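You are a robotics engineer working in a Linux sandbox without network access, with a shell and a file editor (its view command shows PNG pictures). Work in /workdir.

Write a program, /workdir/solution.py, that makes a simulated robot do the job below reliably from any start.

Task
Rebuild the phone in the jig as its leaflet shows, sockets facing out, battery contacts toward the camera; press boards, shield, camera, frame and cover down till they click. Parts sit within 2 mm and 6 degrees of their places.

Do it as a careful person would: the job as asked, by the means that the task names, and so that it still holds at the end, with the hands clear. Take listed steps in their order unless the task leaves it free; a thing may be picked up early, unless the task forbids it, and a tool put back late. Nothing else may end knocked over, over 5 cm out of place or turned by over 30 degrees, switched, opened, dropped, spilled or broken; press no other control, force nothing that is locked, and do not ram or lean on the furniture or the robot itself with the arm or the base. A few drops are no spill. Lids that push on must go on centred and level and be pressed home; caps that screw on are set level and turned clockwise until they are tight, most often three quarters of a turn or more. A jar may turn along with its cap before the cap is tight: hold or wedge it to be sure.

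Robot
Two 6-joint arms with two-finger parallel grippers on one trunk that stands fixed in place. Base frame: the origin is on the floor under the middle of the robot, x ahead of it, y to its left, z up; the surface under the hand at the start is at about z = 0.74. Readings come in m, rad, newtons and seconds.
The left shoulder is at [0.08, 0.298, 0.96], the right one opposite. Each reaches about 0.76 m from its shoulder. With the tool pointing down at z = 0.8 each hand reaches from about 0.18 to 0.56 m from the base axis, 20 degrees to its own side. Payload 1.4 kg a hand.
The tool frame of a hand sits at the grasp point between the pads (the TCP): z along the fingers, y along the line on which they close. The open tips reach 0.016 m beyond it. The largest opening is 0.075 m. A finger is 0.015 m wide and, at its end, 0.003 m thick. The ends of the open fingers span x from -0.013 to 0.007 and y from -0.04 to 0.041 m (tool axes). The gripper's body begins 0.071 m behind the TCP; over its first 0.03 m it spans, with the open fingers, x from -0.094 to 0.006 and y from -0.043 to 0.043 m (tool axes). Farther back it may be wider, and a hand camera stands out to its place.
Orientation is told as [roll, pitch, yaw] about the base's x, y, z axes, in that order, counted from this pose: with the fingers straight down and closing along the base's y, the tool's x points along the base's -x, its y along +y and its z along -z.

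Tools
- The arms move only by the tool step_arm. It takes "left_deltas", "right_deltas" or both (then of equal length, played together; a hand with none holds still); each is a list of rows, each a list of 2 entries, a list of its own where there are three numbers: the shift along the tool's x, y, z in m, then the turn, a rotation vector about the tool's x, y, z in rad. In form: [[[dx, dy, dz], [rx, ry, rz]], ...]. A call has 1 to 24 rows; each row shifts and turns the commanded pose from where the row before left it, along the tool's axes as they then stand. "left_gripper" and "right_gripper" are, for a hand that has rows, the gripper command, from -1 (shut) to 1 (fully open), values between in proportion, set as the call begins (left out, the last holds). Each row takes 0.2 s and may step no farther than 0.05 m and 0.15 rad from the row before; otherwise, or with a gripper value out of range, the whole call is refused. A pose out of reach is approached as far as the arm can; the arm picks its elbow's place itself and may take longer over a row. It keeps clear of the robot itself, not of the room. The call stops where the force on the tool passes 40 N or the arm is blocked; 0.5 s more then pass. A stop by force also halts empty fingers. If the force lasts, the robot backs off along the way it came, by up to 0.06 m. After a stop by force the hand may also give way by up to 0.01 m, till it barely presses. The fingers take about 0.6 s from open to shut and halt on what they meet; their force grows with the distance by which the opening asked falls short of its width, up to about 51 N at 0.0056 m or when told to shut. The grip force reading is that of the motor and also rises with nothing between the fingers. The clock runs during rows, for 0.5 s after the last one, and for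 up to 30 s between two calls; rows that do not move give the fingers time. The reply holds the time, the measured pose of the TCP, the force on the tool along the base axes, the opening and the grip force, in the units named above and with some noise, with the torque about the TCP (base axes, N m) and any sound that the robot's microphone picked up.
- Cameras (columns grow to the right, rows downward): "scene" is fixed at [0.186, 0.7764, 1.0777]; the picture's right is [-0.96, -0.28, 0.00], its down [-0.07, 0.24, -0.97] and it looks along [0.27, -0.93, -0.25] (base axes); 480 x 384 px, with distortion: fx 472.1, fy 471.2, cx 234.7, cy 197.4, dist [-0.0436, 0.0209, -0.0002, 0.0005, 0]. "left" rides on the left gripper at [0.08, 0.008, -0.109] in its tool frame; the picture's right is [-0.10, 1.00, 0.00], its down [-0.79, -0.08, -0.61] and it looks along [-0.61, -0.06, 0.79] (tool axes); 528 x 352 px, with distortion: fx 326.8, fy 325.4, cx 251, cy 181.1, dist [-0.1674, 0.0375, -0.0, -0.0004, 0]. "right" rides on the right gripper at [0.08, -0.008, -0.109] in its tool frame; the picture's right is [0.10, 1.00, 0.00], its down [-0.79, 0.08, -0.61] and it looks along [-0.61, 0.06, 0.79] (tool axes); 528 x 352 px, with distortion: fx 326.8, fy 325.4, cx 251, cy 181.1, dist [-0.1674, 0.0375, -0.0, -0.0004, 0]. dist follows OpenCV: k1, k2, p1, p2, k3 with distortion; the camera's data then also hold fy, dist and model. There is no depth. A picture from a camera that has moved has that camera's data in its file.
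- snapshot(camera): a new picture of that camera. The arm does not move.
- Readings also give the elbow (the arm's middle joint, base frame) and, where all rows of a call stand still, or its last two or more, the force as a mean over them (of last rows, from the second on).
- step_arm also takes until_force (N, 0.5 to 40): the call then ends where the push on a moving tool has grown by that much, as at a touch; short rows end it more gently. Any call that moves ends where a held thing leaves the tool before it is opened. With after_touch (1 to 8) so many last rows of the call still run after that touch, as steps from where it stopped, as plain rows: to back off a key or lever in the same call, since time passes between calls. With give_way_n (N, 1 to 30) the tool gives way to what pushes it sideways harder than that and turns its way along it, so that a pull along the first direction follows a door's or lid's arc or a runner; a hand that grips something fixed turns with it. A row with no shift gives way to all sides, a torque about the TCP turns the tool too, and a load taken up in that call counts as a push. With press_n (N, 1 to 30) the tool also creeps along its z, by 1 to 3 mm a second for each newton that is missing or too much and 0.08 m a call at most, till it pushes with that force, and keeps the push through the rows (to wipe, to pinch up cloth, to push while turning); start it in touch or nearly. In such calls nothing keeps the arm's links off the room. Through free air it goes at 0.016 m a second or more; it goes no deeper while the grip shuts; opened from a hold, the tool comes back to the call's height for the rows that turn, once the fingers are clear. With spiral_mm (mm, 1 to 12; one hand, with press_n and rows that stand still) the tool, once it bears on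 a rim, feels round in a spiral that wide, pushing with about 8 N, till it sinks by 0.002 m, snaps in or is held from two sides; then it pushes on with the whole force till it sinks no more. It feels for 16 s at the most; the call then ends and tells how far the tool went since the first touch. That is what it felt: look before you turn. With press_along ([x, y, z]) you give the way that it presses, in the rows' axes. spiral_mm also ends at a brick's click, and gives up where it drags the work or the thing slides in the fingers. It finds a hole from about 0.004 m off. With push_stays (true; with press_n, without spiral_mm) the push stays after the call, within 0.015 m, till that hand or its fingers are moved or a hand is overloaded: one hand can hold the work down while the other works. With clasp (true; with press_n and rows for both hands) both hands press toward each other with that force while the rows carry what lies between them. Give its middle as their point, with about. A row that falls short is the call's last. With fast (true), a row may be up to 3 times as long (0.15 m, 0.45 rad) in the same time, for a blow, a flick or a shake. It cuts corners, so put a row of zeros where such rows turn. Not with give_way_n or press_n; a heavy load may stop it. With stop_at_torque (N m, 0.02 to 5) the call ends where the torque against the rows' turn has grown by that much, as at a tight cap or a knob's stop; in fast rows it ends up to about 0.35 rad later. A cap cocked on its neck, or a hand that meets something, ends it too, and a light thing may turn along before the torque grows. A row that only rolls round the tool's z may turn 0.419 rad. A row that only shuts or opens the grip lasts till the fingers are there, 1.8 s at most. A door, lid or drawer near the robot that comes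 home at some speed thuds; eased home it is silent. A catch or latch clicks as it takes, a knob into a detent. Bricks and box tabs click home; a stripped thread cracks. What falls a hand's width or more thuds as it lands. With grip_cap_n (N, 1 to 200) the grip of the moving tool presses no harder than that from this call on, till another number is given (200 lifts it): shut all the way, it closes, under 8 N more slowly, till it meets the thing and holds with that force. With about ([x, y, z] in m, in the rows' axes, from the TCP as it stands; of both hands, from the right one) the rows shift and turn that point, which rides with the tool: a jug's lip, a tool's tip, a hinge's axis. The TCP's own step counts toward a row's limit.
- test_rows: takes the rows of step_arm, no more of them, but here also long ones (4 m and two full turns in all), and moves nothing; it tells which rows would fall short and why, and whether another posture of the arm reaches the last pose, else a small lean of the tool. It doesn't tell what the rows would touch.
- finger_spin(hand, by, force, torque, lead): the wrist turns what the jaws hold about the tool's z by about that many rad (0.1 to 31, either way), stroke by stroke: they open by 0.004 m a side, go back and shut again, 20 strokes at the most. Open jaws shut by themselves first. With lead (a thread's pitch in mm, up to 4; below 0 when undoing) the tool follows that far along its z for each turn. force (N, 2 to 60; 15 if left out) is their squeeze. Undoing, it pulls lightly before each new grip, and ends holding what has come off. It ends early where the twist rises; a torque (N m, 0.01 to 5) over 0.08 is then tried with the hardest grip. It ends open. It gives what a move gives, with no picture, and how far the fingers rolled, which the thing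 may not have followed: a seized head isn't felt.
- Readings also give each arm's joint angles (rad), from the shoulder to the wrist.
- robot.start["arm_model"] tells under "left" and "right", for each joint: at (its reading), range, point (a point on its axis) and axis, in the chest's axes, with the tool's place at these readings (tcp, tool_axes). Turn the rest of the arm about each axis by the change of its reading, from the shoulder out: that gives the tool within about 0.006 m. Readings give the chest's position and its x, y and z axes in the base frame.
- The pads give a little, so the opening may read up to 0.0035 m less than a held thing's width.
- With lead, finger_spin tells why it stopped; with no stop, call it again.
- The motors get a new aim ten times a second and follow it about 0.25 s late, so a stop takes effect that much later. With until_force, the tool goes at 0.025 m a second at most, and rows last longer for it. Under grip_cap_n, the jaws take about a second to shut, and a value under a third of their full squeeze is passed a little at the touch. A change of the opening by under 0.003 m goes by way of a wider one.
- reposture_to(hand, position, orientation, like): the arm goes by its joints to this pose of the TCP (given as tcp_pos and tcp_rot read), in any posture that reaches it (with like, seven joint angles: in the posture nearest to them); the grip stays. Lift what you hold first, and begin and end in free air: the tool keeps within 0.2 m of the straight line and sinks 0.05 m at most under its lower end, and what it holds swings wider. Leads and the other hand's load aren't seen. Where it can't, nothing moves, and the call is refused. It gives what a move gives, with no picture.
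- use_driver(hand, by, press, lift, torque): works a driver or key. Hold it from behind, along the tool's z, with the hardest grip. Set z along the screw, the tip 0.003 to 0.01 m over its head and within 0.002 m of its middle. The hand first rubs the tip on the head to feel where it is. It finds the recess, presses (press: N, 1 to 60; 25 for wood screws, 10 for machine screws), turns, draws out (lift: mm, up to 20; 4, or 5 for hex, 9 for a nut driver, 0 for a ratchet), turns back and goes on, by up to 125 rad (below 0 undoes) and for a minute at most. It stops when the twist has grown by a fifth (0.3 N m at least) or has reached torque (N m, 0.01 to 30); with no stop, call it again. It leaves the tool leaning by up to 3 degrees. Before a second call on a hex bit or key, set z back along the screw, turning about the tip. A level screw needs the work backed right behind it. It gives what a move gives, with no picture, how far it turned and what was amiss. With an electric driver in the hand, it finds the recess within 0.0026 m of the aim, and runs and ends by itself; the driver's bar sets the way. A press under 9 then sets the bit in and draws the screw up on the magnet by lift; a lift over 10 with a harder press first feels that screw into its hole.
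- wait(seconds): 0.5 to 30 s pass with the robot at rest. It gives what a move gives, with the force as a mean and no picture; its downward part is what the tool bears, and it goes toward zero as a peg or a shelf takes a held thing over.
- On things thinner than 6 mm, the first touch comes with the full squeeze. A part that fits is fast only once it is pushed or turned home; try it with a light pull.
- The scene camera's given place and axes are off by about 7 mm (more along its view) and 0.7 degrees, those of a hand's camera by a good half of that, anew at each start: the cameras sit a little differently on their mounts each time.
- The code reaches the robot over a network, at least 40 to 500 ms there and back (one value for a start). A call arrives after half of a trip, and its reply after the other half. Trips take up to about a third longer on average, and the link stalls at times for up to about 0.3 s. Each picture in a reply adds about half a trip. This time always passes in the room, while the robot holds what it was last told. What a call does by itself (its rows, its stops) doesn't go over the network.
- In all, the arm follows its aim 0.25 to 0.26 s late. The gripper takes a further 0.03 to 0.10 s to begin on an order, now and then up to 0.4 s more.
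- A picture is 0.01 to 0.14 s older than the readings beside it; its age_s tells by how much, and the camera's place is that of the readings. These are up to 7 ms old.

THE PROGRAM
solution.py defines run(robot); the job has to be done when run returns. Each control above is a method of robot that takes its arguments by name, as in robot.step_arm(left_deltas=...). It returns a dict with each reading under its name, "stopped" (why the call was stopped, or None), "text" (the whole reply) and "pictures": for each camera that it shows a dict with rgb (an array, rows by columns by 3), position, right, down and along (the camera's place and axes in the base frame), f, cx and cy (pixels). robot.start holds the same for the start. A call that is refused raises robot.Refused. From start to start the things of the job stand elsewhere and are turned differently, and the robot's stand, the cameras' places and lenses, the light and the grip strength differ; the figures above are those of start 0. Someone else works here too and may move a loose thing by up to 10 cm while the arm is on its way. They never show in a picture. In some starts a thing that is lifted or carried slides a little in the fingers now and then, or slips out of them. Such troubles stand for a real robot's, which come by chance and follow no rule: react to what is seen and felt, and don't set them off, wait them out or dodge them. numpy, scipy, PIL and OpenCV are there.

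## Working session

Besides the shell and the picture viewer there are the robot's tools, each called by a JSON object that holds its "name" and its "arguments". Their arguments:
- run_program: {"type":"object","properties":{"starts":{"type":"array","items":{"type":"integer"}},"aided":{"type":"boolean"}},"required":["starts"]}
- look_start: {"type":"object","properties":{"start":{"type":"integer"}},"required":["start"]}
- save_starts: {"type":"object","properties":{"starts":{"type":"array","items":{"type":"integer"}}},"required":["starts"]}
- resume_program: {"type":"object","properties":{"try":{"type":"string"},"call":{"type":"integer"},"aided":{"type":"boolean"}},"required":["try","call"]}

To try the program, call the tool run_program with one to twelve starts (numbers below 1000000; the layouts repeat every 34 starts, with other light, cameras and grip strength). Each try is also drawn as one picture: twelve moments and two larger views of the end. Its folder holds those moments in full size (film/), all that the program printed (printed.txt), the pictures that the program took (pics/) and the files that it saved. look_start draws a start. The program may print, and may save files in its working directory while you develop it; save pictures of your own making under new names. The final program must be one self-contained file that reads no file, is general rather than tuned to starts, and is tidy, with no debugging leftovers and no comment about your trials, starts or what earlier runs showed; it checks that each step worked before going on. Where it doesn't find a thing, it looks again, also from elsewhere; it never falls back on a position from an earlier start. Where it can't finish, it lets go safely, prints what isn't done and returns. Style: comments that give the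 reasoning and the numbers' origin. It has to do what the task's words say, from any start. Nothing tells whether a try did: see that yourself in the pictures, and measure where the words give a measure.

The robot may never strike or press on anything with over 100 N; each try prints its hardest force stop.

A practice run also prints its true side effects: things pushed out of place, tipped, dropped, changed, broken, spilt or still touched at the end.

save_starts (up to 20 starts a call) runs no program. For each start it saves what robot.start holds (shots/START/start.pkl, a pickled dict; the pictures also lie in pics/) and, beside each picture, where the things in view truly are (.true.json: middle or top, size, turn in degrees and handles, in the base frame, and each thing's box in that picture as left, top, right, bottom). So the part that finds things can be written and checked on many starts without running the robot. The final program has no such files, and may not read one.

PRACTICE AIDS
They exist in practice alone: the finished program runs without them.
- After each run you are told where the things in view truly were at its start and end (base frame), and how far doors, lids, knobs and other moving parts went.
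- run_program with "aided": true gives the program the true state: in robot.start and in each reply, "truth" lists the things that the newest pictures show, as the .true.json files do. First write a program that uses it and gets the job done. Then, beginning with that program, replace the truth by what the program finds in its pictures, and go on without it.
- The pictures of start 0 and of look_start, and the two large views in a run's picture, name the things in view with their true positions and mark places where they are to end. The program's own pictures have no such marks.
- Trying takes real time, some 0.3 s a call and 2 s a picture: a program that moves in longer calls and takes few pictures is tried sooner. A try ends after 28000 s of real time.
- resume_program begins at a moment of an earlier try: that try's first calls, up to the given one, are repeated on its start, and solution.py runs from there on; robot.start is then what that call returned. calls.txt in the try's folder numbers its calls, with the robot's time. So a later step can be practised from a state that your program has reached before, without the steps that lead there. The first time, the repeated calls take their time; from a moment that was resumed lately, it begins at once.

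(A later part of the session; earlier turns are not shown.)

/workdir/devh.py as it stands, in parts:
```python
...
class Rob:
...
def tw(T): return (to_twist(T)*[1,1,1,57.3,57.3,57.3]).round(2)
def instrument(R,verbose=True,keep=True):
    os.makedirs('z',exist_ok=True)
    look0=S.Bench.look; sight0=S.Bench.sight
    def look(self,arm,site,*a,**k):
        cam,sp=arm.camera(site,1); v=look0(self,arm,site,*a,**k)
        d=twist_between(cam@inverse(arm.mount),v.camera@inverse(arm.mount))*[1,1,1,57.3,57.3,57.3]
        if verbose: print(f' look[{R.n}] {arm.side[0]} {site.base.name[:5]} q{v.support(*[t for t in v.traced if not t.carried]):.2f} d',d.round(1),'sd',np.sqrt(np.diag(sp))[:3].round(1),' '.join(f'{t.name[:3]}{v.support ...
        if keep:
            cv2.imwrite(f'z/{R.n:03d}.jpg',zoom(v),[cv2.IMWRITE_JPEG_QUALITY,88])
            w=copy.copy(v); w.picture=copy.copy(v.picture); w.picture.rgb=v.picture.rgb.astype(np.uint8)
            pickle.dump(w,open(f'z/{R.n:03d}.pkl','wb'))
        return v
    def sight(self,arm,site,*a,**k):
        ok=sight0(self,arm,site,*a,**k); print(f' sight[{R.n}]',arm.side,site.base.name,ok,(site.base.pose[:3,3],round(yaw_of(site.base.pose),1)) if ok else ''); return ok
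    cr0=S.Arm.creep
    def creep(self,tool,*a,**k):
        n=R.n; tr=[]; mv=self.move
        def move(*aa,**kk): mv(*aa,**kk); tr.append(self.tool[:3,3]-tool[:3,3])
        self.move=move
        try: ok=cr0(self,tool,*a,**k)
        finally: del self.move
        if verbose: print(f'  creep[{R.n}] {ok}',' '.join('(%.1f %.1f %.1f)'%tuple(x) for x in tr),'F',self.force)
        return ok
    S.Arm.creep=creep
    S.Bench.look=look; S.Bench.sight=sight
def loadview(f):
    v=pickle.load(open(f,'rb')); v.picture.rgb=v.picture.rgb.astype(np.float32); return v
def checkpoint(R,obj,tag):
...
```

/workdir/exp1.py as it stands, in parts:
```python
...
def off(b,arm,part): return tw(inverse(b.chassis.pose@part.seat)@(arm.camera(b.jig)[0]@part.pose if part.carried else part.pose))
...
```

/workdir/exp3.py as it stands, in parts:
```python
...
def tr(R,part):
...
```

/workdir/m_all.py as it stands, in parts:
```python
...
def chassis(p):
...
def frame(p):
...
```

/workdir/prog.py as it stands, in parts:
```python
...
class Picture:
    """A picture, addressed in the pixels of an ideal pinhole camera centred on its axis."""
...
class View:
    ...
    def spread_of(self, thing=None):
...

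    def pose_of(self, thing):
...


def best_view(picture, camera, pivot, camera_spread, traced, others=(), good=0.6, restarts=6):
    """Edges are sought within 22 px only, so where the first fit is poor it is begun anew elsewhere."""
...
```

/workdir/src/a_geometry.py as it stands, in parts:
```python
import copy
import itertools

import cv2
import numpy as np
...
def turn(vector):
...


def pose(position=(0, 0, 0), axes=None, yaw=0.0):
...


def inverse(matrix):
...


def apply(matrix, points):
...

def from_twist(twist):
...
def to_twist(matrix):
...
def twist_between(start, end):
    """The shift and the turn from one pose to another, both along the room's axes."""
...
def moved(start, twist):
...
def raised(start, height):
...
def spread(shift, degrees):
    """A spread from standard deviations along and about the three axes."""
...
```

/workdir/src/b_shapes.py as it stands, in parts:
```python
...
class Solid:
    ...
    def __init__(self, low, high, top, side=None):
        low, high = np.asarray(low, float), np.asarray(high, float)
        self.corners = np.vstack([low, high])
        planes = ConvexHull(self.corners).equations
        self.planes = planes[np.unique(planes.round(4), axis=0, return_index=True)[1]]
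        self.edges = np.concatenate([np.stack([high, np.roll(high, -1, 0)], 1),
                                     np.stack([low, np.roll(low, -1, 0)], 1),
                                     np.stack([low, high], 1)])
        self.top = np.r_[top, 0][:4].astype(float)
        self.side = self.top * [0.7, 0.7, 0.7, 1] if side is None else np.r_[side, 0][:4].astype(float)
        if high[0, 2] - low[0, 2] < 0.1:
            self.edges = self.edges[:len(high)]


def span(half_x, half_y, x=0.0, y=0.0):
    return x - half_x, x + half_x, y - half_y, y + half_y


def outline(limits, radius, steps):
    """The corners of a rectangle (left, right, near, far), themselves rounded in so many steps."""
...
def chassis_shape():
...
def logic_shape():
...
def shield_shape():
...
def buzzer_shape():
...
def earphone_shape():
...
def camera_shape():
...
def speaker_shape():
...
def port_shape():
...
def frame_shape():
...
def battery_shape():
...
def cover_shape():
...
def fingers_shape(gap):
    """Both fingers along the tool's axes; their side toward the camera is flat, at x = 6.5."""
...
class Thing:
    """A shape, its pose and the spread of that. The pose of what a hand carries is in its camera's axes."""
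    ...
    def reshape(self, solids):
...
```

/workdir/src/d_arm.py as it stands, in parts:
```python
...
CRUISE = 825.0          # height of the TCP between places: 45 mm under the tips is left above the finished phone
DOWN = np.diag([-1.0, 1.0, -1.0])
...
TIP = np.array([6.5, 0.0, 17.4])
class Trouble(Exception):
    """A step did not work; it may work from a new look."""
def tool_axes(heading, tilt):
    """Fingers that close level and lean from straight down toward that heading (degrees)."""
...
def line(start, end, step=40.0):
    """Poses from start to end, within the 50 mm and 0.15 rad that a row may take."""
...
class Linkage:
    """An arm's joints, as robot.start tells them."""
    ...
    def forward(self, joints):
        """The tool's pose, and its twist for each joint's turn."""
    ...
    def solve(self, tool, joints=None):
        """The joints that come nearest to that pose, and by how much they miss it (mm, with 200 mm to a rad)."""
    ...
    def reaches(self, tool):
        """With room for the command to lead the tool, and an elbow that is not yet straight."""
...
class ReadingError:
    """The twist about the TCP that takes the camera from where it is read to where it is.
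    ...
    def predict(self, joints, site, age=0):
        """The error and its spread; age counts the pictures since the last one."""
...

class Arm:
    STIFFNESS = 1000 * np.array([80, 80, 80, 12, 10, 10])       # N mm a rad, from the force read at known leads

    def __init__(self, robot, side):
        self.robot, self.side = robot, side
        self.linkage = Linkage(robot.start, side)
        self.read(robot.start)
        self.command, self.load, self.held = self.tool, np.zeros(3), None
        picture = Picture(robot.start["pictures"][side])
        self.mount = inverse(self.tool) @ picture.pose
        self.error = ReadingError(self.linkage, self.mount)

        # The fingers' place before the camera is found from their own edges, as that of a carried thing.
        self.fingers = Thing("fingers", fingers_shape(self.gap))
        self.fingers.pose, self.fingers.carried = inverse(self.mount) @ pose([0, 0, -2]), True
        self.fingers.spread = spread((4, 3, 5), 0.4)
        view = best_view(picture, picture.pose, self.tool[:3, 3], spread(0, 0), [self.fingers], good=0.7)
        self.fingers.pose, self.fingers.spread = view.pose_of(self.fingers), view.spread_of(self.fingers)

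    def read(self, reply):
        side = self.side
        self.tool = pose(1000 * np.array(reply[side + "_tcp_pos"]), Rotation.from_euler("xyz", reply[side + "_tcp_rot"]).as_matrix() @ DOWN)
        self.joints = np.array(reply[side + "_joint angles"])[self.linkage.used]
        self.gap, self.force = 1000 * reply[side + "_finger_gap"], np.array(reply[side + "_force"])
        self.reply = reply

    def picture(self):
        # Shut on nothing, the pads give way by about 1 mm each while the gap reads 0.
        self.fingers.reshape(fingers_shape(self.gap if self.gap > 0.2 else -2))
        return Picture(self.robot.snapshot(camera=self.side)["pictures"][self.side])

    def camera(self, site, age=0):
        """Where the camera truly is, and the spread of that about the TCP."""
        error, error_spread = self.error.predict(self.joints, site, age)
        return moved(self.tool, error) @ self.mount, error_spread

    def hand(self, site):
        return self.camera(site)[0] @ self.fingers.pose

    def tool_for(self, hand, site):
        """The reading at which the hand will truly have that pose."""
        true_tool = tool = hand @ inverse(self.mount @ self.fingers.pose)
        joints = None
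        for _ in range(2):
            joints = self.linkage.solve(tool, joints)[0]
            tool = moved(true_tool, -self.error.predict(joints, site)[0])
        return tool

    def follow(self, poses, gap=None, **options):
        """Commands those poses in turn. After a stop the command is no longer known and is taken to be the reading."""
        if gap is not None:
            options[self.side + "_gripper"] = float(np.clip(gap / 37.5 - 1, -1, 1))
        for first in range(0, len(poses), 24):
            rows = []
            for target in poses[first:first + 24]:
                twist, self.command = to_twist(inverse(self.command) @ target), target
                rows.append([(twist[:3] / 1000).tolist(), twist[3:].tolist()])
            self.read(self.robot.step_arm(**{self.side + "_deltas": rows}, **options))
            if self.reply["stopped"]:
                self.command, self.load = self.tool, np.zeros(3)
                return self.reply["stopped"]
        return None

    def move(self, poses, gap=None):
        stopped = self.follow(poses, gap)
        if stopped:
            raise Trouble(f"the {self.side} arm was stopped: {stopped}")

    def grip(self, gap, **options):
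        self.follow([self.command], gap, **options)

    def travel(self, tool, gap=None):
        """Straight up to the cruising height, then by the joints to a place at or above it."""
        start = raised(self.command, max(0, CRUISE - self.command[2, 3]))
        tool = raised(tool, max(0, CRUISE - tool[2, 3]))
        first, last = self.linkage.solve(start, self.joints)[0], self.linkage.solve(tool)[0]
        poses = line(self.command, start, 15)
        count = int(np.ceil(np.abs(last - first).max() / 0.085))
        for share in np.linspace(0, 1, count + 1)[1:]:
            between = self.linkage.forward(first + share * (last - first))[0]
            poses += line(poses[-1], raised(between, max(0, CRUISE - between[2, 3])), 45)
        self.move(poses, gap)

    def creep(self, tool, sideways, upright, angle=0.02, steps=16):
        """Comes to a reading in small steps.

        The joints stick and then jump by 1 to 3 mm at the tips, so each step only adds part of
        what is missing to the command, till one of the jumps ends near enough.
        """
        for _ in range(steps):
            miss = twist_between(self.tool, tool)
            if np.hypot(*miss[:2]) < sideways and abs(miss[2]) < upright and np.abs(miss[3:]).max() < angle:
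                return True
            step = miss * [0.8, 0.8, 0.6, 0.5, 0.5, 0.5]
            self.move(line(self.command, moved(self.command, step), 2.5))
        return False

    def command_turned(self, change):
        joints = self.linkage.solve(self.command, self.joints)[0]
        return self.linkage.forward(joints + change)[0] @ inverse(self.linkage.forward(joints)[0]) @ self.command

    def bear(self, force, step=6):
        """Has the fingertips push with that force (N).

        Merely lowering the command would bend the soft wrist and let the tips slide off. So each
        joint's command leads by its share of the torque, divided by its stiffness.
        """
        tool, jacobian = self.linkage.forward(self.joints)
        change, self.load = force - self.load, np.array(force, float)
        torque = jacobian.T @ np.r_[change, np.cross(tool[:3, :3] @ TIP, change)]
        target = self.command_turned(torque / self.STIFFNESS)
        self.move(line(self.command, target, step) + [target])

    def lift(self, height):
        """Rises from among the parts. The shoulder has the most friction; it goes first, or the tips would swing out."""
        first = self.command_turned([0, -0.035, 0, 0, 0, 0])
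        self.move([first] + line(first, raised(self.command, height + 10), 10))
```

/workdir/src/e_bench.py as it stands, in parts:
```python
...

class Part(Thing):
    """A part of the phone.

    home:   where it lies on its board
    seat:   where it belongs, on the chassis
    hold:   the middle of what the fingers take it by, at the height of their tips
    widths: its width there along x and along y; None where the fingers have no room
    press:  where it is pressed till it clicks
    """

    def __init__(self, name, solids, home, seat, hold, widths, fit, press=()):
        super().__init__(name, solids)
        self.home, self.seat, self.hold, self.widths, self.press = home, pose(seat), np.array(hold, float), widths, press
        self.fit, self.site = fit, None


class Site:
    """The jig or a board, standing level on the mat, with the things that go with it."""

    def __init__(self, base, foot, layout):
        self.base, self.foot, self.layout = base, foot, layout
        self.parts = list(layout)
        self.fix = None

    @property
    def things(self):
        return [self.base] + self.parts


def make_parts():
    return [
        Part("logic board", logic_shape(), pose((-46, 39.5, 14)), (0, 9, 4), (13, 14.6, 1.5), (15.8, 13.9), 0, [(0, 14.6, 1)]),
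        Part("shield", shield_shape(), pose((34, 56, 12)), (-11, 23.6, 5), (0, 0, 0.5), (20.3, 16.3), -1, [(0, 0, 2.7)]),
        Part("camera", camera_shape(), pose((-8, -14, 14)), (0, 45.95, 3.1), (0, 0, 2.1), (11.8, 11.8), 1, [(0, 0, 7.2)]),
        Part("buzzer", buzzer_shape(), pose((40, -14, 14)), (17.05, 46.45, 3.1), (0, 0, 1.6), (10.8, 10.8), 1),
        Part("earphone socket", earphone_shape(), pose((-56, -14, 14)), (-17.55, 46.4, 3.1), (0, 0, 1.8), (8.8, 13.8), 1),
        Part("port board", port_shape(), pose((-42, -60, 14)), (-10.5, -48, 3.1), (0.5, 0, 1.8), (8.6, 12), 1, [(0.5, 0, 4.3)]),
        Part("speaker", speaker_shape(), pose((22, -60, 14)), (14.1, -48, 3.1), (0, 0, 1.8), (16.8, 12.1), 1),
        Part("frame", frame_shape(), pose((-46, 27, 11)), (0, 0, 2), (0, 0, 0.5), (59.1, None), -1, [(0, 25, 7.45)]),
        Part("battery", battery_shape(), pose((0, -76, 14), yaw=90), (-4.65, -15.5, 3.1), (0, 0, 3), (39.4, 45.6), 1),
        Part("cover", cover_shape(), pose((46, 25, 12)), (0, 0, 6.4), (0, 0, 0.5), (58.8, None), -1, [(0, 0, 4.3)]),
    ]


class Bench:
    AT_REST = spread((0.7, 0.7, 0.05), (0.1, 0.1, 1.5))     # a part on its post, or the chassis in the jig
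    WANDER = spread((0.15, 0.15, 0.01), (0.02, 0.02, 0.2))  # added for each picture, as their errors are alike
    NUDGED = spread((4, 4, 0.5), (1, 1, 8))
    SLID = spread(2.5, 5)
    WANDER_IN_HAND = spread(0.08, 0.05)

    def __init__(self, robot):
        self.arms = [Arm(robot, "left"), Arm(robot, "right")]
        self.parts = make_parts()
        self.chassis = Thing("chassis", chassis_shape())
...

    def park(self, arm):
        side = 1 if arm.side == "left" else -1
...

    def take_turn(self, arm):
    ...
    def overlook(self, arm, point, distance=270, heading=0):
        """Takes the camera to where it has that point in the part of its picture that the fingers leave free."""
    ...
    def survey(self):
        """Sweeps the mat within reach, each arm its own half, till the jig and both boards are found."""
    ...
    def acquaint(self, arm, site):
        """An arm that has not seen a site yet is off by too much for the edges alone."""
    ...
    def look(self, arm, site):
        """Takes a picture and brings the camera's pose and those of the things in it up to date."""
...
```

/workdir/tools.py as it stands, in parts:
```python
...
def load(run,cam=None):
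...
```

```bash
cd /workdir && cp -r src old/src_a && python3 - <<'EOF'
import re
s=open('src/d_arm.py').read()
a=s.index('class Arm:')
s=s[:a]+'''class Arm:
    STIFFNESS = 1000 * np.array([80, 80, 80, 12, 10, 10])       # N mm a rad, from the force read at known leads
    SLACK = np.array([4.5, 18, 7, 8, 10, 8]) / 1000             # the lead (rad) at which a joint's friction gives way

    def __init__(self, robot, side, sounds):
        self.robot, self.side, self.sounds = robot, side, sounds
        self.linkage = Linkage(robot.start, side)
        self.read(robot.start)
        self.command, self.load, self.held = self.tool, np.zeros(3), None
        self.play = np.zeros(6)         # how much of each joint's slack is taken up, from -1 to 1
        picture = Picture(robot.start["pictures"][side])
        self.mount = inverse(self.tool) @ picture.pose
        self.error = ReadingError(self.linkage, self.mount)

        # The fingers' place before the camera is found from their own edges, as that of a carried thing.
        self.fingers = Thing("fingers", fingers_shape(self.gap))
        self.fingers.pose, self.fingers.carried = inverse(self.mount) @ pose([0, 0, -2]), True
        self.fingers.spread = spread((4, 3, 5), 0.4)
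        view = best_view(picture, picture.pose, self.tool[:3, 3], spread(0, 0), [self.fingers], good=0.7)
        self.fingers.pose, self.fingers.spread = view.pose_of(self.fingers), view.spread_of(self.fingers)

    def read(self, reply):
        side = self.side
        axes = Rotation.from_euler("xyz", reply[side + "_tcp_rot"]).as_matrix() @ DOWN
        self.tool = pose(1000 * np.array(reply[side + "_tcp_pos"]), axes)
        self.joints = np.array(reply[side + "_joint angles"])[self.linkage.used]
        self.gap, self.force = 1000 * reply[side + "_finger_gap"], np.array(reply[side + "_force"])
        self.listen(reply)

    def listen(self, reply):
        for heard in re.findall("heard: (.*)", reply.get("text", "")):
            self.sounds.extend(re.findall("[a-z]+", heard))

    def picture(self):
        # Shut on nothing, the pads give way by about 1 mm each while the gap reads 0.
        self.fingers.reshape(fingers_shape(self.gap if self.gap > 0.2 else -2))
        reply = self.robot.snapshot(camera=self.side)
        self.listen(reply)
        return Picture(reply["pictures"][self.side])

    def camera(self, site, age=0):
        """Where the camera truly is, and the spread of that about the TCP."""
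        error, error_spread = self.error.predict(self.joints, site, age)
        return moved(self.tool, error) @ self.mount, error_spread

    def hand(self, site):
        return self.camera(site)[0] @ self.fingers.pose

    def tool_for(self, hand, site):
        """The reading at which the hand will truly have that pose."""
        true_tool = tool = hand @ inverse(self.mount @ self.fingers.pose)
        joints = None
        for _ in range(2):
            joints = self.linkage.solve(tool, joints)[0]
            tool = moved(true_tool, -self.error.predict(joints, site)[0])
        return tool

    def joints_for(self, tool):
        return self.linkage.solve(tool, self.joints)[0]

    def command_turned(self, change):
        joints = self.joints_for(self.command)
        return self.linkage.forward(joints + change)[0] @ inverse(self.linkage.forward(joints)[0]) @ self.command

    def follow(self, poses, gap=None, **options):
        """Commands those poses in turn. After a stop the command is no longer known and is taken to be the reading."""
        if gap is not None:
            options[self.side + "_gripper"] = float(np.clip(gap / 37.5 - 1, -1, 1))
        for first in range(0, len(poses), 24):
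            before, rows = np.array([self.joints_for(self.command), self.joints_for(self.tool)]), []
            for target in poses[first:first + 24]:
                twist, self.command = to_twist(inverse(self.command) @ target), target
                rows.append([(twist[:3] / 1000).tolist(), twist[3:].tolist()])
            reply = self.robot.step_arm(**{self.side + "_deltas": rows}, **options)
            self.read(reply)
            if reply["stopped"]:
                self.command, self.load, self.play = self.tool, np.zeros(3), np.zeros(6)
                return reply["stopped"]
            # A joint that has moved comes to rest with about three quarters of its slack taken up.
            asked, gone = ([self.joints_for(self.command), self.joints_for(self.tool)] - before) / self.SLACK
            self.play = np.where(np.abs(gone) > 0.3, 0.75 * np.sign(gone), np.clip(self.play + asked - gone, -1, 1))
        return None

    def move(self, poses, gap=None, **options):
        stopped = self.follow(poses, gap, **options)
        if stopped:
            raise Trouble(f"the {self.side} arm was stopped: {stopped}")

    def grip(self, gap, **options):
        """The jaws jolt the arm, so its joints are first taken back from the verge of slipping."""
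        self.move([self.command_turned(-0.5 * self.play * self.SLACK)], gap, **options)

    def travel(self, tool, gap=None):
        """Straight up to the cruising height, then by the joints to a place at or above it."""
        start = raised(self.command, max(0, CRUISE - self.command[2, 3]))
        tool = raised(tool, max(0, CRUISE - tool[2, 3]))
        first, last = self.joints_for(start), self.linkage.solve(tool)[0]
        poses = line(self.command, start, 15)
        count = int(np.ceil(np.abs(last - first).max() / 0.085))
        for share in np.linspace(0, 1, count + 1)[1:]:
            between = self.linkage.forward(first + share * (last - first))[0]
            poses += line(poses[-1], raised(between, max(0, CRUISE - between[2, 3])), 45)
        self.move(poses, gap)

    def shift(self, tool, step=8):
        """Moves the command by what the reading lacks of that pose, so that the sag stays allowed for."""
        self.move(line(self.command, moved(self.command, twist_between(self.tool, tool)), step))

    def creep(self, tool, frame, window, steps=12):
        """Comes to a reading in small steps, till the twist that is missing lies within a window in that frame.

        The joints stick and then jump by 1 to 3 mm at the tips. So each step takes up most of their
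        slack and adds only part of what is missing, till one of the jumps ends near enough.
        """
        window = np.multiply(window, np.repeat([1, np.pi / 180], 3))
        for step in range(steps + 1):
            miss = to_twist(inverse(frame) @ tool @ inverse(self.tool) @ frame)
            if (np.abs(miss) < window).all() or step == steps:
                return step < steps
            miss = np.clip(0.7 * miss * (np.abs(miss) > 0.3 * window), -4, 4)
            change = self.joints_for(frame @ from_twist(miss) @ inverse(frame) @ self.tool) - self.joints_for(self.tool)
            way = np.sign(change) * (np.abs(change) > 0.15 * self.SLACK)
            change += way * np.maximum(0.4 - way * self.play, 0) * self.SLACK
            self.move(line(self.command, self.command_turned(change), 5))

    def bear(self, force, step=6):
        """Has the fingertips push with that force (N).

        Merely lowering the command would bend the soft wrist and let the tips slide off. So each
        joint's command leads by its share of the torque, divided by its stiffness.
        """
        tool, jacobian = self.linkage.forward(self.joints)
        change, self.load = force - self.load, np.array(force, float)
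        torque = jacobian.T @ np.r_[change, np.cross(tool[:3, :3] @ TIP, change)]
        target = self.command_turned(torque / self.STIFFNESS)
        self.move(line(self.command, target, step) + [target])

    def lift(self, height):
        """Rises from among the parts. The shoulder has the most friction; it goes first, or the tips would swing out."""
        if self.load.any():
            self.bear(np.zeros(3), 15)
        first = self.command_turned([0, -(1.2 + self.play[1]) * self.SLACK[1], 0, 0, 0, 0])
        self.move([first] + line(first, raised(self.command, height + 10), 10))

'''
open('src/d_arm.py','w').write(s)

s=open('src/a_geometry.py').read()
s=s.replace('import itertools\n','import itertools\nimport re\n')
open('src/a_geometry.py','w').write(s)

s=open('src/b_shapes.py').read()
s=s.replace('''            self.edges = self.edges[:len(high)]

''','''            self.edges = self.edges[:len(high)]

    def placed(self, at):
        twin = copy.copy(self)
        twin.corners, twin.edges, twin.planes = apply(at, self.corners), apply(at, self.edges), self.planes @ inverse(at)
        return twin

''',1)
open('src/b_shapes.py','w').write(s)

s=open('src/e_bench.py').read()
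a=s.index('class Part(Thing):'); b=s.index('class Site:')
s=s[:a]+'''class Part(Thing):
    """A part of the phone, and how it is handled.

    home:   where it lies on its board
    seat:   where it belongs, on the chassis
    hold:   x and y of the middle of what the fingers take it by
    widths: its width there along x and along y; None where the fingers have no room
    tips:   the least and the most height of the fingertips over its underside
    rim:    the height, over its seat, of the wall that it goes into or over
    pitch:  by how many degrees it goes in with its near edge first (below 0: its far edge)
    press:  where it is pressed till it clicks; None if it only lies in its pocket
    """

    def __init__(self, name, solids, home, seat, widths, tips, rim, pitch, hold=(0, 0), press=None):
        super().__init__(name, solids)
        self.home, self.seat, self.widths, self.tips = home, pose(seat), widths, tips
        self.rim, self.pitch, self.hold, self.press = rim, pitch, hold, press
        self.half = np.abs(self.corners[:, :2]).max(0)
        self.site, self.clicked = None, False


'''+s[b:]
a=s.index('def make_parts():'); b=s.index('class Bench:')
s=s[:a]+'''def make_parts():
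    """In the leaflet's order."""
    return [
        Part("logic board", logic_shape(), pose((-46, 39.5, 14)), (0, 9, 4), (15.8, 13.9), (0.5, 2.3), 0.4, 0, (13, 14.6), (0, 14.6, 1)),
        Part("shield", shield_shape(), pose((34, 56, 12)), (-11, 23.6, 5), (20.3, 16.3), (0.1, 1.6), 1.6, 0, press=(0, 0, 2.7)),
        Part("camera", camera_shape(), pose((-8, -14, 14)), (0, 45.95, 3.1), (11.8, 11.8), (1.6, 3.2), 1.3, 6, press=(0, 0, 7.2)),
        Part("buzzer", buzzer_shape(), pose((40, -14, 14)), (17.05, 46.45, 3.1), (10.8, 10.8), (1.3, 2.7), 1.3, 6),
        Part("earphone socket", earphone_shape(), pose((-56, -14, 14)), (-17.55, 46.4, 3.1), (8.8, 13.8), (1.4, 3), 1.3, 6),
        Part("port board", port_shape(), pose((-42, -60, 14)), (-10.5, -48, 3.1), (8.6, 12), (1.1, 2.6), 1.3, 6, (0.5, 0), (0.5, 0, 4.3)),
        Part("speaker", speaker_shape(), pose((22, -60, 14)), (14.1, -48, 3.1), (16.8, 12.1), (1.4, 2.9), 1.3, 6),
        Part("frame", frame_shape(), pose((-46, 27, 11)), (0, 0, 2), (59.1, None), (-0.5, 1.5), 2.4, -3, press=(0, 14, 7.45)),
        Part("battery", battery_shape(), pose((0, -76, 14), yaw=90), (-4.65, -15.5, 3.1), (39.4, 45.6), (2.2, 3.8), 6.35, 2),
        Part("cover", cover_shape(), pose((46, 25, 12)), (0, 0, 6.4), (58.8, None), (0.3, 1.9), 3, -3, press=(0, 0, 4.3)),
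    ]


'''+s[b:]
s=s.replace('''        self.arms = [Arm(robot, "left"), Arm(robot, "right")]
''','''        self.sounds = []
        self.arms = [Arm(robot, side, self.sounds) for side in ("left", "right")]
        self.built = {}         # the parts in the phone, with their poses on the chassis
''')
s=s.replace('''    def park(self, arm):''','''    def rebuild(self):
        """What is in the phone moves with the chassis, so it is seen as one thing with it."""
        self.chassis.reshape(chassis_shape() + [solid.placed(at) for part, at in self.built.items() for solid in part.solids])

    def park(self, arm):''')
open('src/e_bench.py','w').write(s)
EOF
cat > src/f_job.py <<'EOF'

# ---------------------------------------------------------------------------------------------
# The job.

class Grasp:
    """Which arm takes a part, and how: the hand's pose in the part's axes."""

    def __init__(self, arm, part, heading, tilt):
        self.arm, self.part, self.heading, self.tilt = arm, part, heading, tilt
        self.width = part.widths[heading // 90 % 2]
        # The tilted tips cover a triangle of the part's sides, about 2.5 mm high; its middle goes to the hold.
        slope = np.tan(np.radians(tilt))
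        ahead = (2.5 / slope - 2.5 * slope) / 3
        self.hand = pose(axes=tool_axes(90 + heading, tilt))
        self.tip = np.r_[part.hold, np.mean(part.tips)] - apply(pose(yaw=heading), [0, ahead, 0])
        self.hand[:3, 3] = self.tip - self.hand[:3, :3] @ TIP


class Job:
    GRIP = 20
    JOLTED = spread((0.4, 0.4, 0.1), (0.15, 0.1, 0.3))

    def __init__(self, robot):
        self.bench = Bench(robot)
        self.jig, self.chassis = self.bench.jig, self.bench.chassis

    def seat(self, part):
        return self.chassis.pose @ part.seat

    @staticmethod
    def leading_edge(part):
        return pose([0, -np.sign(part.pitch) * part.half[1], 0])

    def entry(self, part, ahead=0.0, height=0.0):
        """The part's pose as it goes in, from its seat."""
        edge = self.leading_edge(part)
        return pose([0, ahead, height]) @ edge @ pose(axes=turn([np.radians(part.pitch), 0, 0])) @ inverse(edge)

    def plan(self, part):
        options = []
        headings = (0, -90, 90) if part.name == "battery" else (0,)
        for arm, heading, tilt in itertools.product(self.bench.arms, headings, range(20, 51, 5)):
            grasp = Grasp(arm, part, heading, tilt)
            places = [(part.pose, part.site), (self.seat(part), self.jig), (self.seat(part) @ self.entry(part), self.jig)]
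            tools = [arm.tool_for(at @ grasp.hand, site) for at, site in places]
            if all(arm.linkage.reaches(tool) for tool in tools):
                elbow = min(arm.linkage.solve(tool)[0][2] for tool in tools)
                options.append((tilt + abs(heading) / 10 + 40 * max(0, 1 - elbow), grasp))
        if not options:
            raise Trouble(f"the {part.name} is out of reach")
        return min(options, key=lambda option: option[0])[1]

    def pick(self, grasp):
        bench, arm, part, site = self.bench, grasp.arm, grasp.part, grasp.part.site
        bench.take_turn(arm)
        bench.acquaint(arm, site)
        gap = min(75, grasp.width + (5 if part.hold[0] > 5 else 8))
        low, high = part.tips

        def target(height):
            return arm.tool_for(raised(part.pose @ grasp.hand, height), site)

        def tips():
            return part.pose @ pose(grasp.tip, yaw=grasp.heading)

        arm.travel(target(45), gap)
        bench.look(arm, site)
        arm.shift(target(12))
        arm.creep(target(7), tips(), (1.5, 2, 2, 2, 2, 2))
        bench.look(arm, site)
        for _ in range(5):
            arm.creep(target(0), tips(), (1, 1.5, 0.35 * (high - low), 1.5, 0.6 if grasp.width > 30 else 1.2, 1.5))
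            arm.grip(0, grip_cap_n=self.GRIP)
            part.spread = spread((1.2, 1.2, 0.12), (1, 1, 2))
            bench.look(arm, site)
            tip = apply(inverse(part.pose) @ arm.hand(site), TIP)
            if low < tip[2] < high and np.linalg.norm(tip[:2] - grasp.tip[:2]) < 2.5 and abs(arm.gap - grasp.width) < 2:
                break
            arm.grip(gap)
        else:
            raise Trouble(f"no good hold of the {part.name}")
        site.parts.remove(part)
        part.pose, part.carried, part.site, arm.held = inverse(arm.camera(site)[0]) @ part.pose, True, None, part
        part.spread = part.spread + spread(0.15, 0.7)
        arm.lift(35)

    def offset(self, arm, part):
        """The pose of a held part from its seat."""
        return inverse(self.seat(part)) @ arm.camera(self.jig)[0] @ part.pose

    def edge_miss(self, arm, part):
        edge = self.leading_edge(part)
        return to_twist(inverse(edge) @ self.offset(arm, part) @ edge)

    def touch_look(self, arm):
        self.chassis.spread = self.chassis.spread + self.JOLTED
        self.bench.look(arm, self.jig)

    def hover(self, arm, part):
        bench, edge = self.bench, self.leading_edge(part)
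        ahead = 1.4 * bool(part.pitch)

        def target(height):
            return arm.tool_for(self.seat(part) @ self.entry(part, ahead, height) @ inverse(part.pose) @ arm.fingers.pose, self.jig)

        bench.acquaint(arm, self.jig)
        arm.travel(target(45))
        bench.look(arm, self.jig)
        arm.shift(target(part.rim + 12))
        arm.creep(target(part.rim + 7), self.seat(part) @ edge, (1.5, 2, 2, 2, 2, 2))
        bench.look(arm, self.jig)
        yaw = min(1.5, np.degrees(0.4 / part.half[1]))
        window = np.array([0.6, 0.8, 0.9, 1.2, min(1.5, np.degrees(0.4 / part.half[0])), yaw])
        for _ in range(4):
            arm.creep(target(part.rim + 1.6), self.seat(part) @ edge, window)
            bench.look(arm, self.jig)
            miss = self.edge_miss(arm, part) - [0, ahead, part.rim + 1.6, np.radians(part.pitch), 0, 0]
            if (np.abs(miss) * np.repeat([1, 180 / np.pi], 3) < 1.4 * window).all():
                break

    def push(self, arm, x, y, down):
        arm.bear(self.chassis.pose[:3, :3] @ [x, y, -down])

    def land(self, arm, part):
        """Lowers the part till it rests on its seat or on the rim."""
        floor = max(0, part.rim - apply(inverse(part.pose) @ arm.fingers.pose, TIP)[2]) if part.pitch > 0 else 0
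        spent = 0
        while spent < 4:
            height = self.edge_miss(arm, part)[2]
            if height < floor + 0.6:
                break
            arm.move(line(arm.command, raised(arm.command, -1.5), 0.8))
            spent = max(0, spent + 1.5 - 2 * (height - self.edge_miss(arm, part)[2]))
        self.push(arm, 0, 0, 1.5)
        return floor

    def rub_home(self, arm, part, floor):
        sideways, back = 0.0, 0.0
        for _ in range(10):
            self.touch_look(arm)
            x, y, z = self.edge_miss(arm, part)[:3]
            if part.clicked:
                return
            if y < -2.2 or abs(x) > 3.5:
                break
            if back <= -2.5 and abs(x) < 1:
                return
            if not part.pitch and np.hypot(x, y) < 0.8:
                return
            if abs(x) > 0.45:
                sideways = np.clip(sideways * (sideways * x < 0) - np.sign(x) * min(1.2, 0.3 + 0.7 * abs(x)), -3.5, 3.5)
            else:
                sideways *= 0.3
            if not part.pitch:
                back = np.clip(back * (back * y < 0) - np.clip(y, -1, 1), -3, 3)
            elif abs(x) < 0.7 or z < floor + 0.5:
                back -= 1.25
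            self.push(arm, sideways, back, 1.5)
        raise Trouble(f"the {part.name} does not go in")

    def flatten(self, arm, part):
        edge = self.seat(part) @ self.offset(arm, part) @ self.leading_edge(part)
        pitch = self.edge_miss(arm, part)[3]
        # The command is turned about the same point of the tool as the part is.
        pivot = arm.command @ inverse(arm.tool) @ edge
        poses = [pivot @ pose(axes=turn([-pitch * share, 0, 0])) @ inverse(pivot) @ arm.command for share in np.linspace(0, 1, 7)[1:]]
        self.push(arm, 0, -1, 2.5)
        poses = [arm.command @ inverse(poses[0]) @ at for at in poses] if False else poses
        pivot = arm.command @ inverse(arm.tool) @ edge
        arm.move([pivot @ pose(axes=turn([-pitch * share, 0, 0])) @ inverse(pivot) @ arm.command for share in np.linspace(0, 1, 7)[1:]])

    def press(self, arm, part, forces):
        for force in forces:
            if "snap" in self.bench.sounds:
                break
            self.push(arm, 0, 0, force)
        part.clicked = "snap" in self.bench.sounds

    def release(self, arm, part):
        self.push(arm, 0, 0, 0.5)
        part.pose = arm.camera(self.jig)[0] @ part.pose
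        part.carried, part.site, arm.held = False, self.jig, None
        self.jig.parts.append(part)
        arm.grip(min(75, arm.gap + 4.5))
        arm.lift(35)

    def inspect(self, arm, part):
        part.pose, part.spread = self.seat(part), spread((1, 1, 0.7), (4, 4, 3))
        self.chassis.spread = self.chassis.spread + 4 * self.JOLTED
        self.bench.overlook(arm, self.seat(part)[:3, 3], 150 + part.half[1])
        self.bench.look(arm, self.jig)

    def build_in(self, part):
        self.jig.parts.remove(part)
        self.bench.built[part] = inverse(self.chassis.pose) @ part.pose
        self.bench.rebuild()
EOF
python3 - <<'EOF'
s=open('/workdir/src/f_job.py').read()
s=s.replace('''        poses = [pivot @ pose(axes=turn([-pitch * share, 0, 0])) @ inverse(pivot) @ arm.command for share in np.linspace(0, 1, 7)[1:]]
''','').replace('''        poses = [arm.command @ inverse(poses[0]) @ at for at in poses] if False else poses
''','').replace('''        # The command is turned about the same point of the tool as the part is.
        pivot = arm.command @ inverse(arm.tool) @ edge
''','')
open('/workdir/src/f_job.py','w').write(s)
s=open('/workdir/devh.py').read()
a=s.index('    cr0=S.Arm.creep'); b=s.index('    S.Arm.creep=creep')
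s=s[:a]+'''    cr0=S.Arm.creep
    def creep(self,tool,frame,*a,**k):
        n=R.n; tr=[]; mv=self.move
        m=lambda: -to_twist(inverse(frame)@tool@inverse(self.tool)@frame)
        tr.append(m())
        def move(*aa,**kk): mv(*aa,**kk); tr.append(m())
        self.move=move
        try: ok=cr0(self,tool,frame,*a,**k)
        finally: del self.move
        if verbose: print(f'  creep[{R.n}] {ok}',' '.join('(%.1f %.1f %.1f)'%tuple(x[:3]) for x in tr),'rot',(57.3*m()[3:]).round(1))
        return ok
'''+s[b:]
open('/workdir/devh.py','w').write(s)
EOF
cat > exp7.py <<'EOF'
from devh import *
from exp3 import tr
import traceback
D=np.array([1,1,1,57.3,57.3,57.3])
def hook(R,J):
    def wrap(name,after):
        f=getattr(Job,name)
        def g(self,*a,**k):
            try: return f(self,*a,**k)
            finally: after(self,*a,**k)
        setattr(Job,name,g)
    def st(tag):
        def f(J,arm,*a):
            p=arm.held
            if p: print(f'{tag}[{R.n}]',a if tag=='push' else '','edge',(J.edge_miss(arm,p)*D).round(1),'F',arm.force,'gap',round(arm.gap,1))
        return f
    for n in ('touch_look','hover','land','flatten','push'): wrap(n,st(n))
    def pk(J,g):
        if g.arm.held: print(f'picked[{R.n}] tip',apply(inverse(g.part.pose)@g.arm.fingers.pose,TIP)-[*g.tip[:2],0],'rot',tw(inverse(g.part.pose)@g.arm.fingers.pose@inverse(g.hand))[3:],g.arm.gap)
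    wrap('pick',pk)
    wrap('inspect',lambda J,arm,p: (print(f'INSPECT[{R.n}]',p.name,tw(inverse(J.seat(p))@p.pose),'sd',(np.sqrt(np.diag(p.spread))*D).round(1),'clicked',p.clicked),tr(R,p)))
def put(R,J,arm,part):
    J.bench.sounds.clear()
    floor=J.land(arm,part)
    try: J.rub_home(arm,part,floor)
    except Trouble as t: print('TROUBLE',t)
    tr(R,part)
    if part.press:
        if part.pitch: J.flatten(arm,part); J.touch_look(arm); tr(R,part)
        J.press(arm,part,(4,7,10,14,19,25))
    J.release(arm,part); J.inspect(arm,part); J.build_in(part)
def one(R,J,i):
    part=J.bench.parts[i]; print('=====',part.name,R.n,R.t)
    g=J.plan(part); print(g.arm.side,g.heading,g.tilt)
    J.pick(g); J.hover(g.arm,part); tr(R,part); checkpoint(R,J,f'{i}h')
    put(R,J,g.arm,part); checkpoint(R,J,f'{i}e')
def run(robot):
    R=Rob(robot); instrument(R); J=Job(R); hook(R,J); J.bench.survey()
    try:
        for i in (7,8,9): one(R,J,i)
    except Exception: traceback.print_exc(file=sys.stdout)
    print('\n'*3000)
EOF
./build.sh; python3 -c "import exp7"; printf "import sys; sys.path.insert(0,'/workdir')\nfrom exp7 import run\n" > solution.py
```

```text
(no output)
```

{"name": "run_program", "arguments": {"starts": [0], "aided": true}}

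```text
start 0: the program ran to its end; ended at 299 s after 205 calls; force stops 0; side effects: ph frame is still touched; ph cover is still touched; picture: runs/020_start0/film.png
truly, at the start (base frame, m): blue earphone socket middle [0.48, 0.293, 0.756], turned -121.0 degrees; round gold buzzer motor middle [0.431, 0.211, 0.756], turned -121.0 degrees; black ringer speaker middle [0.4, 0.25, 0.756], turned -121.0 degrees; slim black battery middle [0.437, -0.091, 0.757], turned -30.0 degrees; teal logic board middle [0.521, 0.257, 0.756], turned -121.0 degrees; silver shield cover middle [0.494, 0.18, 0.753], turned -121.0 degrees; square camera module middle [0.455, 0.252, 0.758], turned -121.0 degrees; green port board middle [0.433, 0.305, 0.756], turned -121.0 degrees; white middle frame middle [0.549, -0.102, 0.755], turned -120.0 degrees; red back cover middle [0.502, -0.181, 0.755], turned -120.0 degrees; white parts board middle [0.463, 0.238, 0.747], turned -121.0 degrees; cracked display middle [0.453, 0.453, 0.756], turned -90.0 degrees; black spares board middle [0.453, 0.453, 0.747], turned -90.0 degrees; grey parts board middle [0.503, -0.129, 0.749], turned -120.0 degrees; stripped grey chassis middle [0.523, 0.048, 0.767], turned -90.0 degrees; red scrap tray middle [0.578, 0.438, 0.75], turned -90.0 degrees
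truly, at the end (base frame, m): blue earphone socket middle [0.48, 0.293, 0.756], turned -121.0 degrees; round gold buzzer motor middle [0.431, 0.211, 0.756], turned -121.0 degrees; black ringer speaker middle [0.4, 0.25, 0.756], turned -121.0 degrees; slim black battery middle [0.508, 0.052, 0.77], turned -90.0 degrees; teal logic board middle [0.521, 0.257, 0.756], turned -121.0 degrees; silver shield cover middle [0.494, 0.18, 0.753], turned -121.0 degrees; square camera module middle [0.455, 0.252, 0.758], turned -121.0 degrees; green port board middle [0.433, 0.305, 0.756], turned -121.0 degrees; white middle frame middle [0.523, 0.048, 0.77], turned -90.0 degrees; red back cover middle [0.524, 0.048, 0.774], turned -91.0 degrees; stripped grey chassis middle [0.523, 0.048, 0.767], turned -90.0 degrees; grey parts board middle [0.503, -0.129, 0.749], turned -120.0 degrees; white parts board middle [0.463, 0.238, 0.747], turned -121.0 degrees; phone rebuild leaflet middle [0.782, -0.071, 0.873], turned -96.0 degrees; red scrap tray middle [0.578, 0.438, 0.75], turned -90.0 degrees
```

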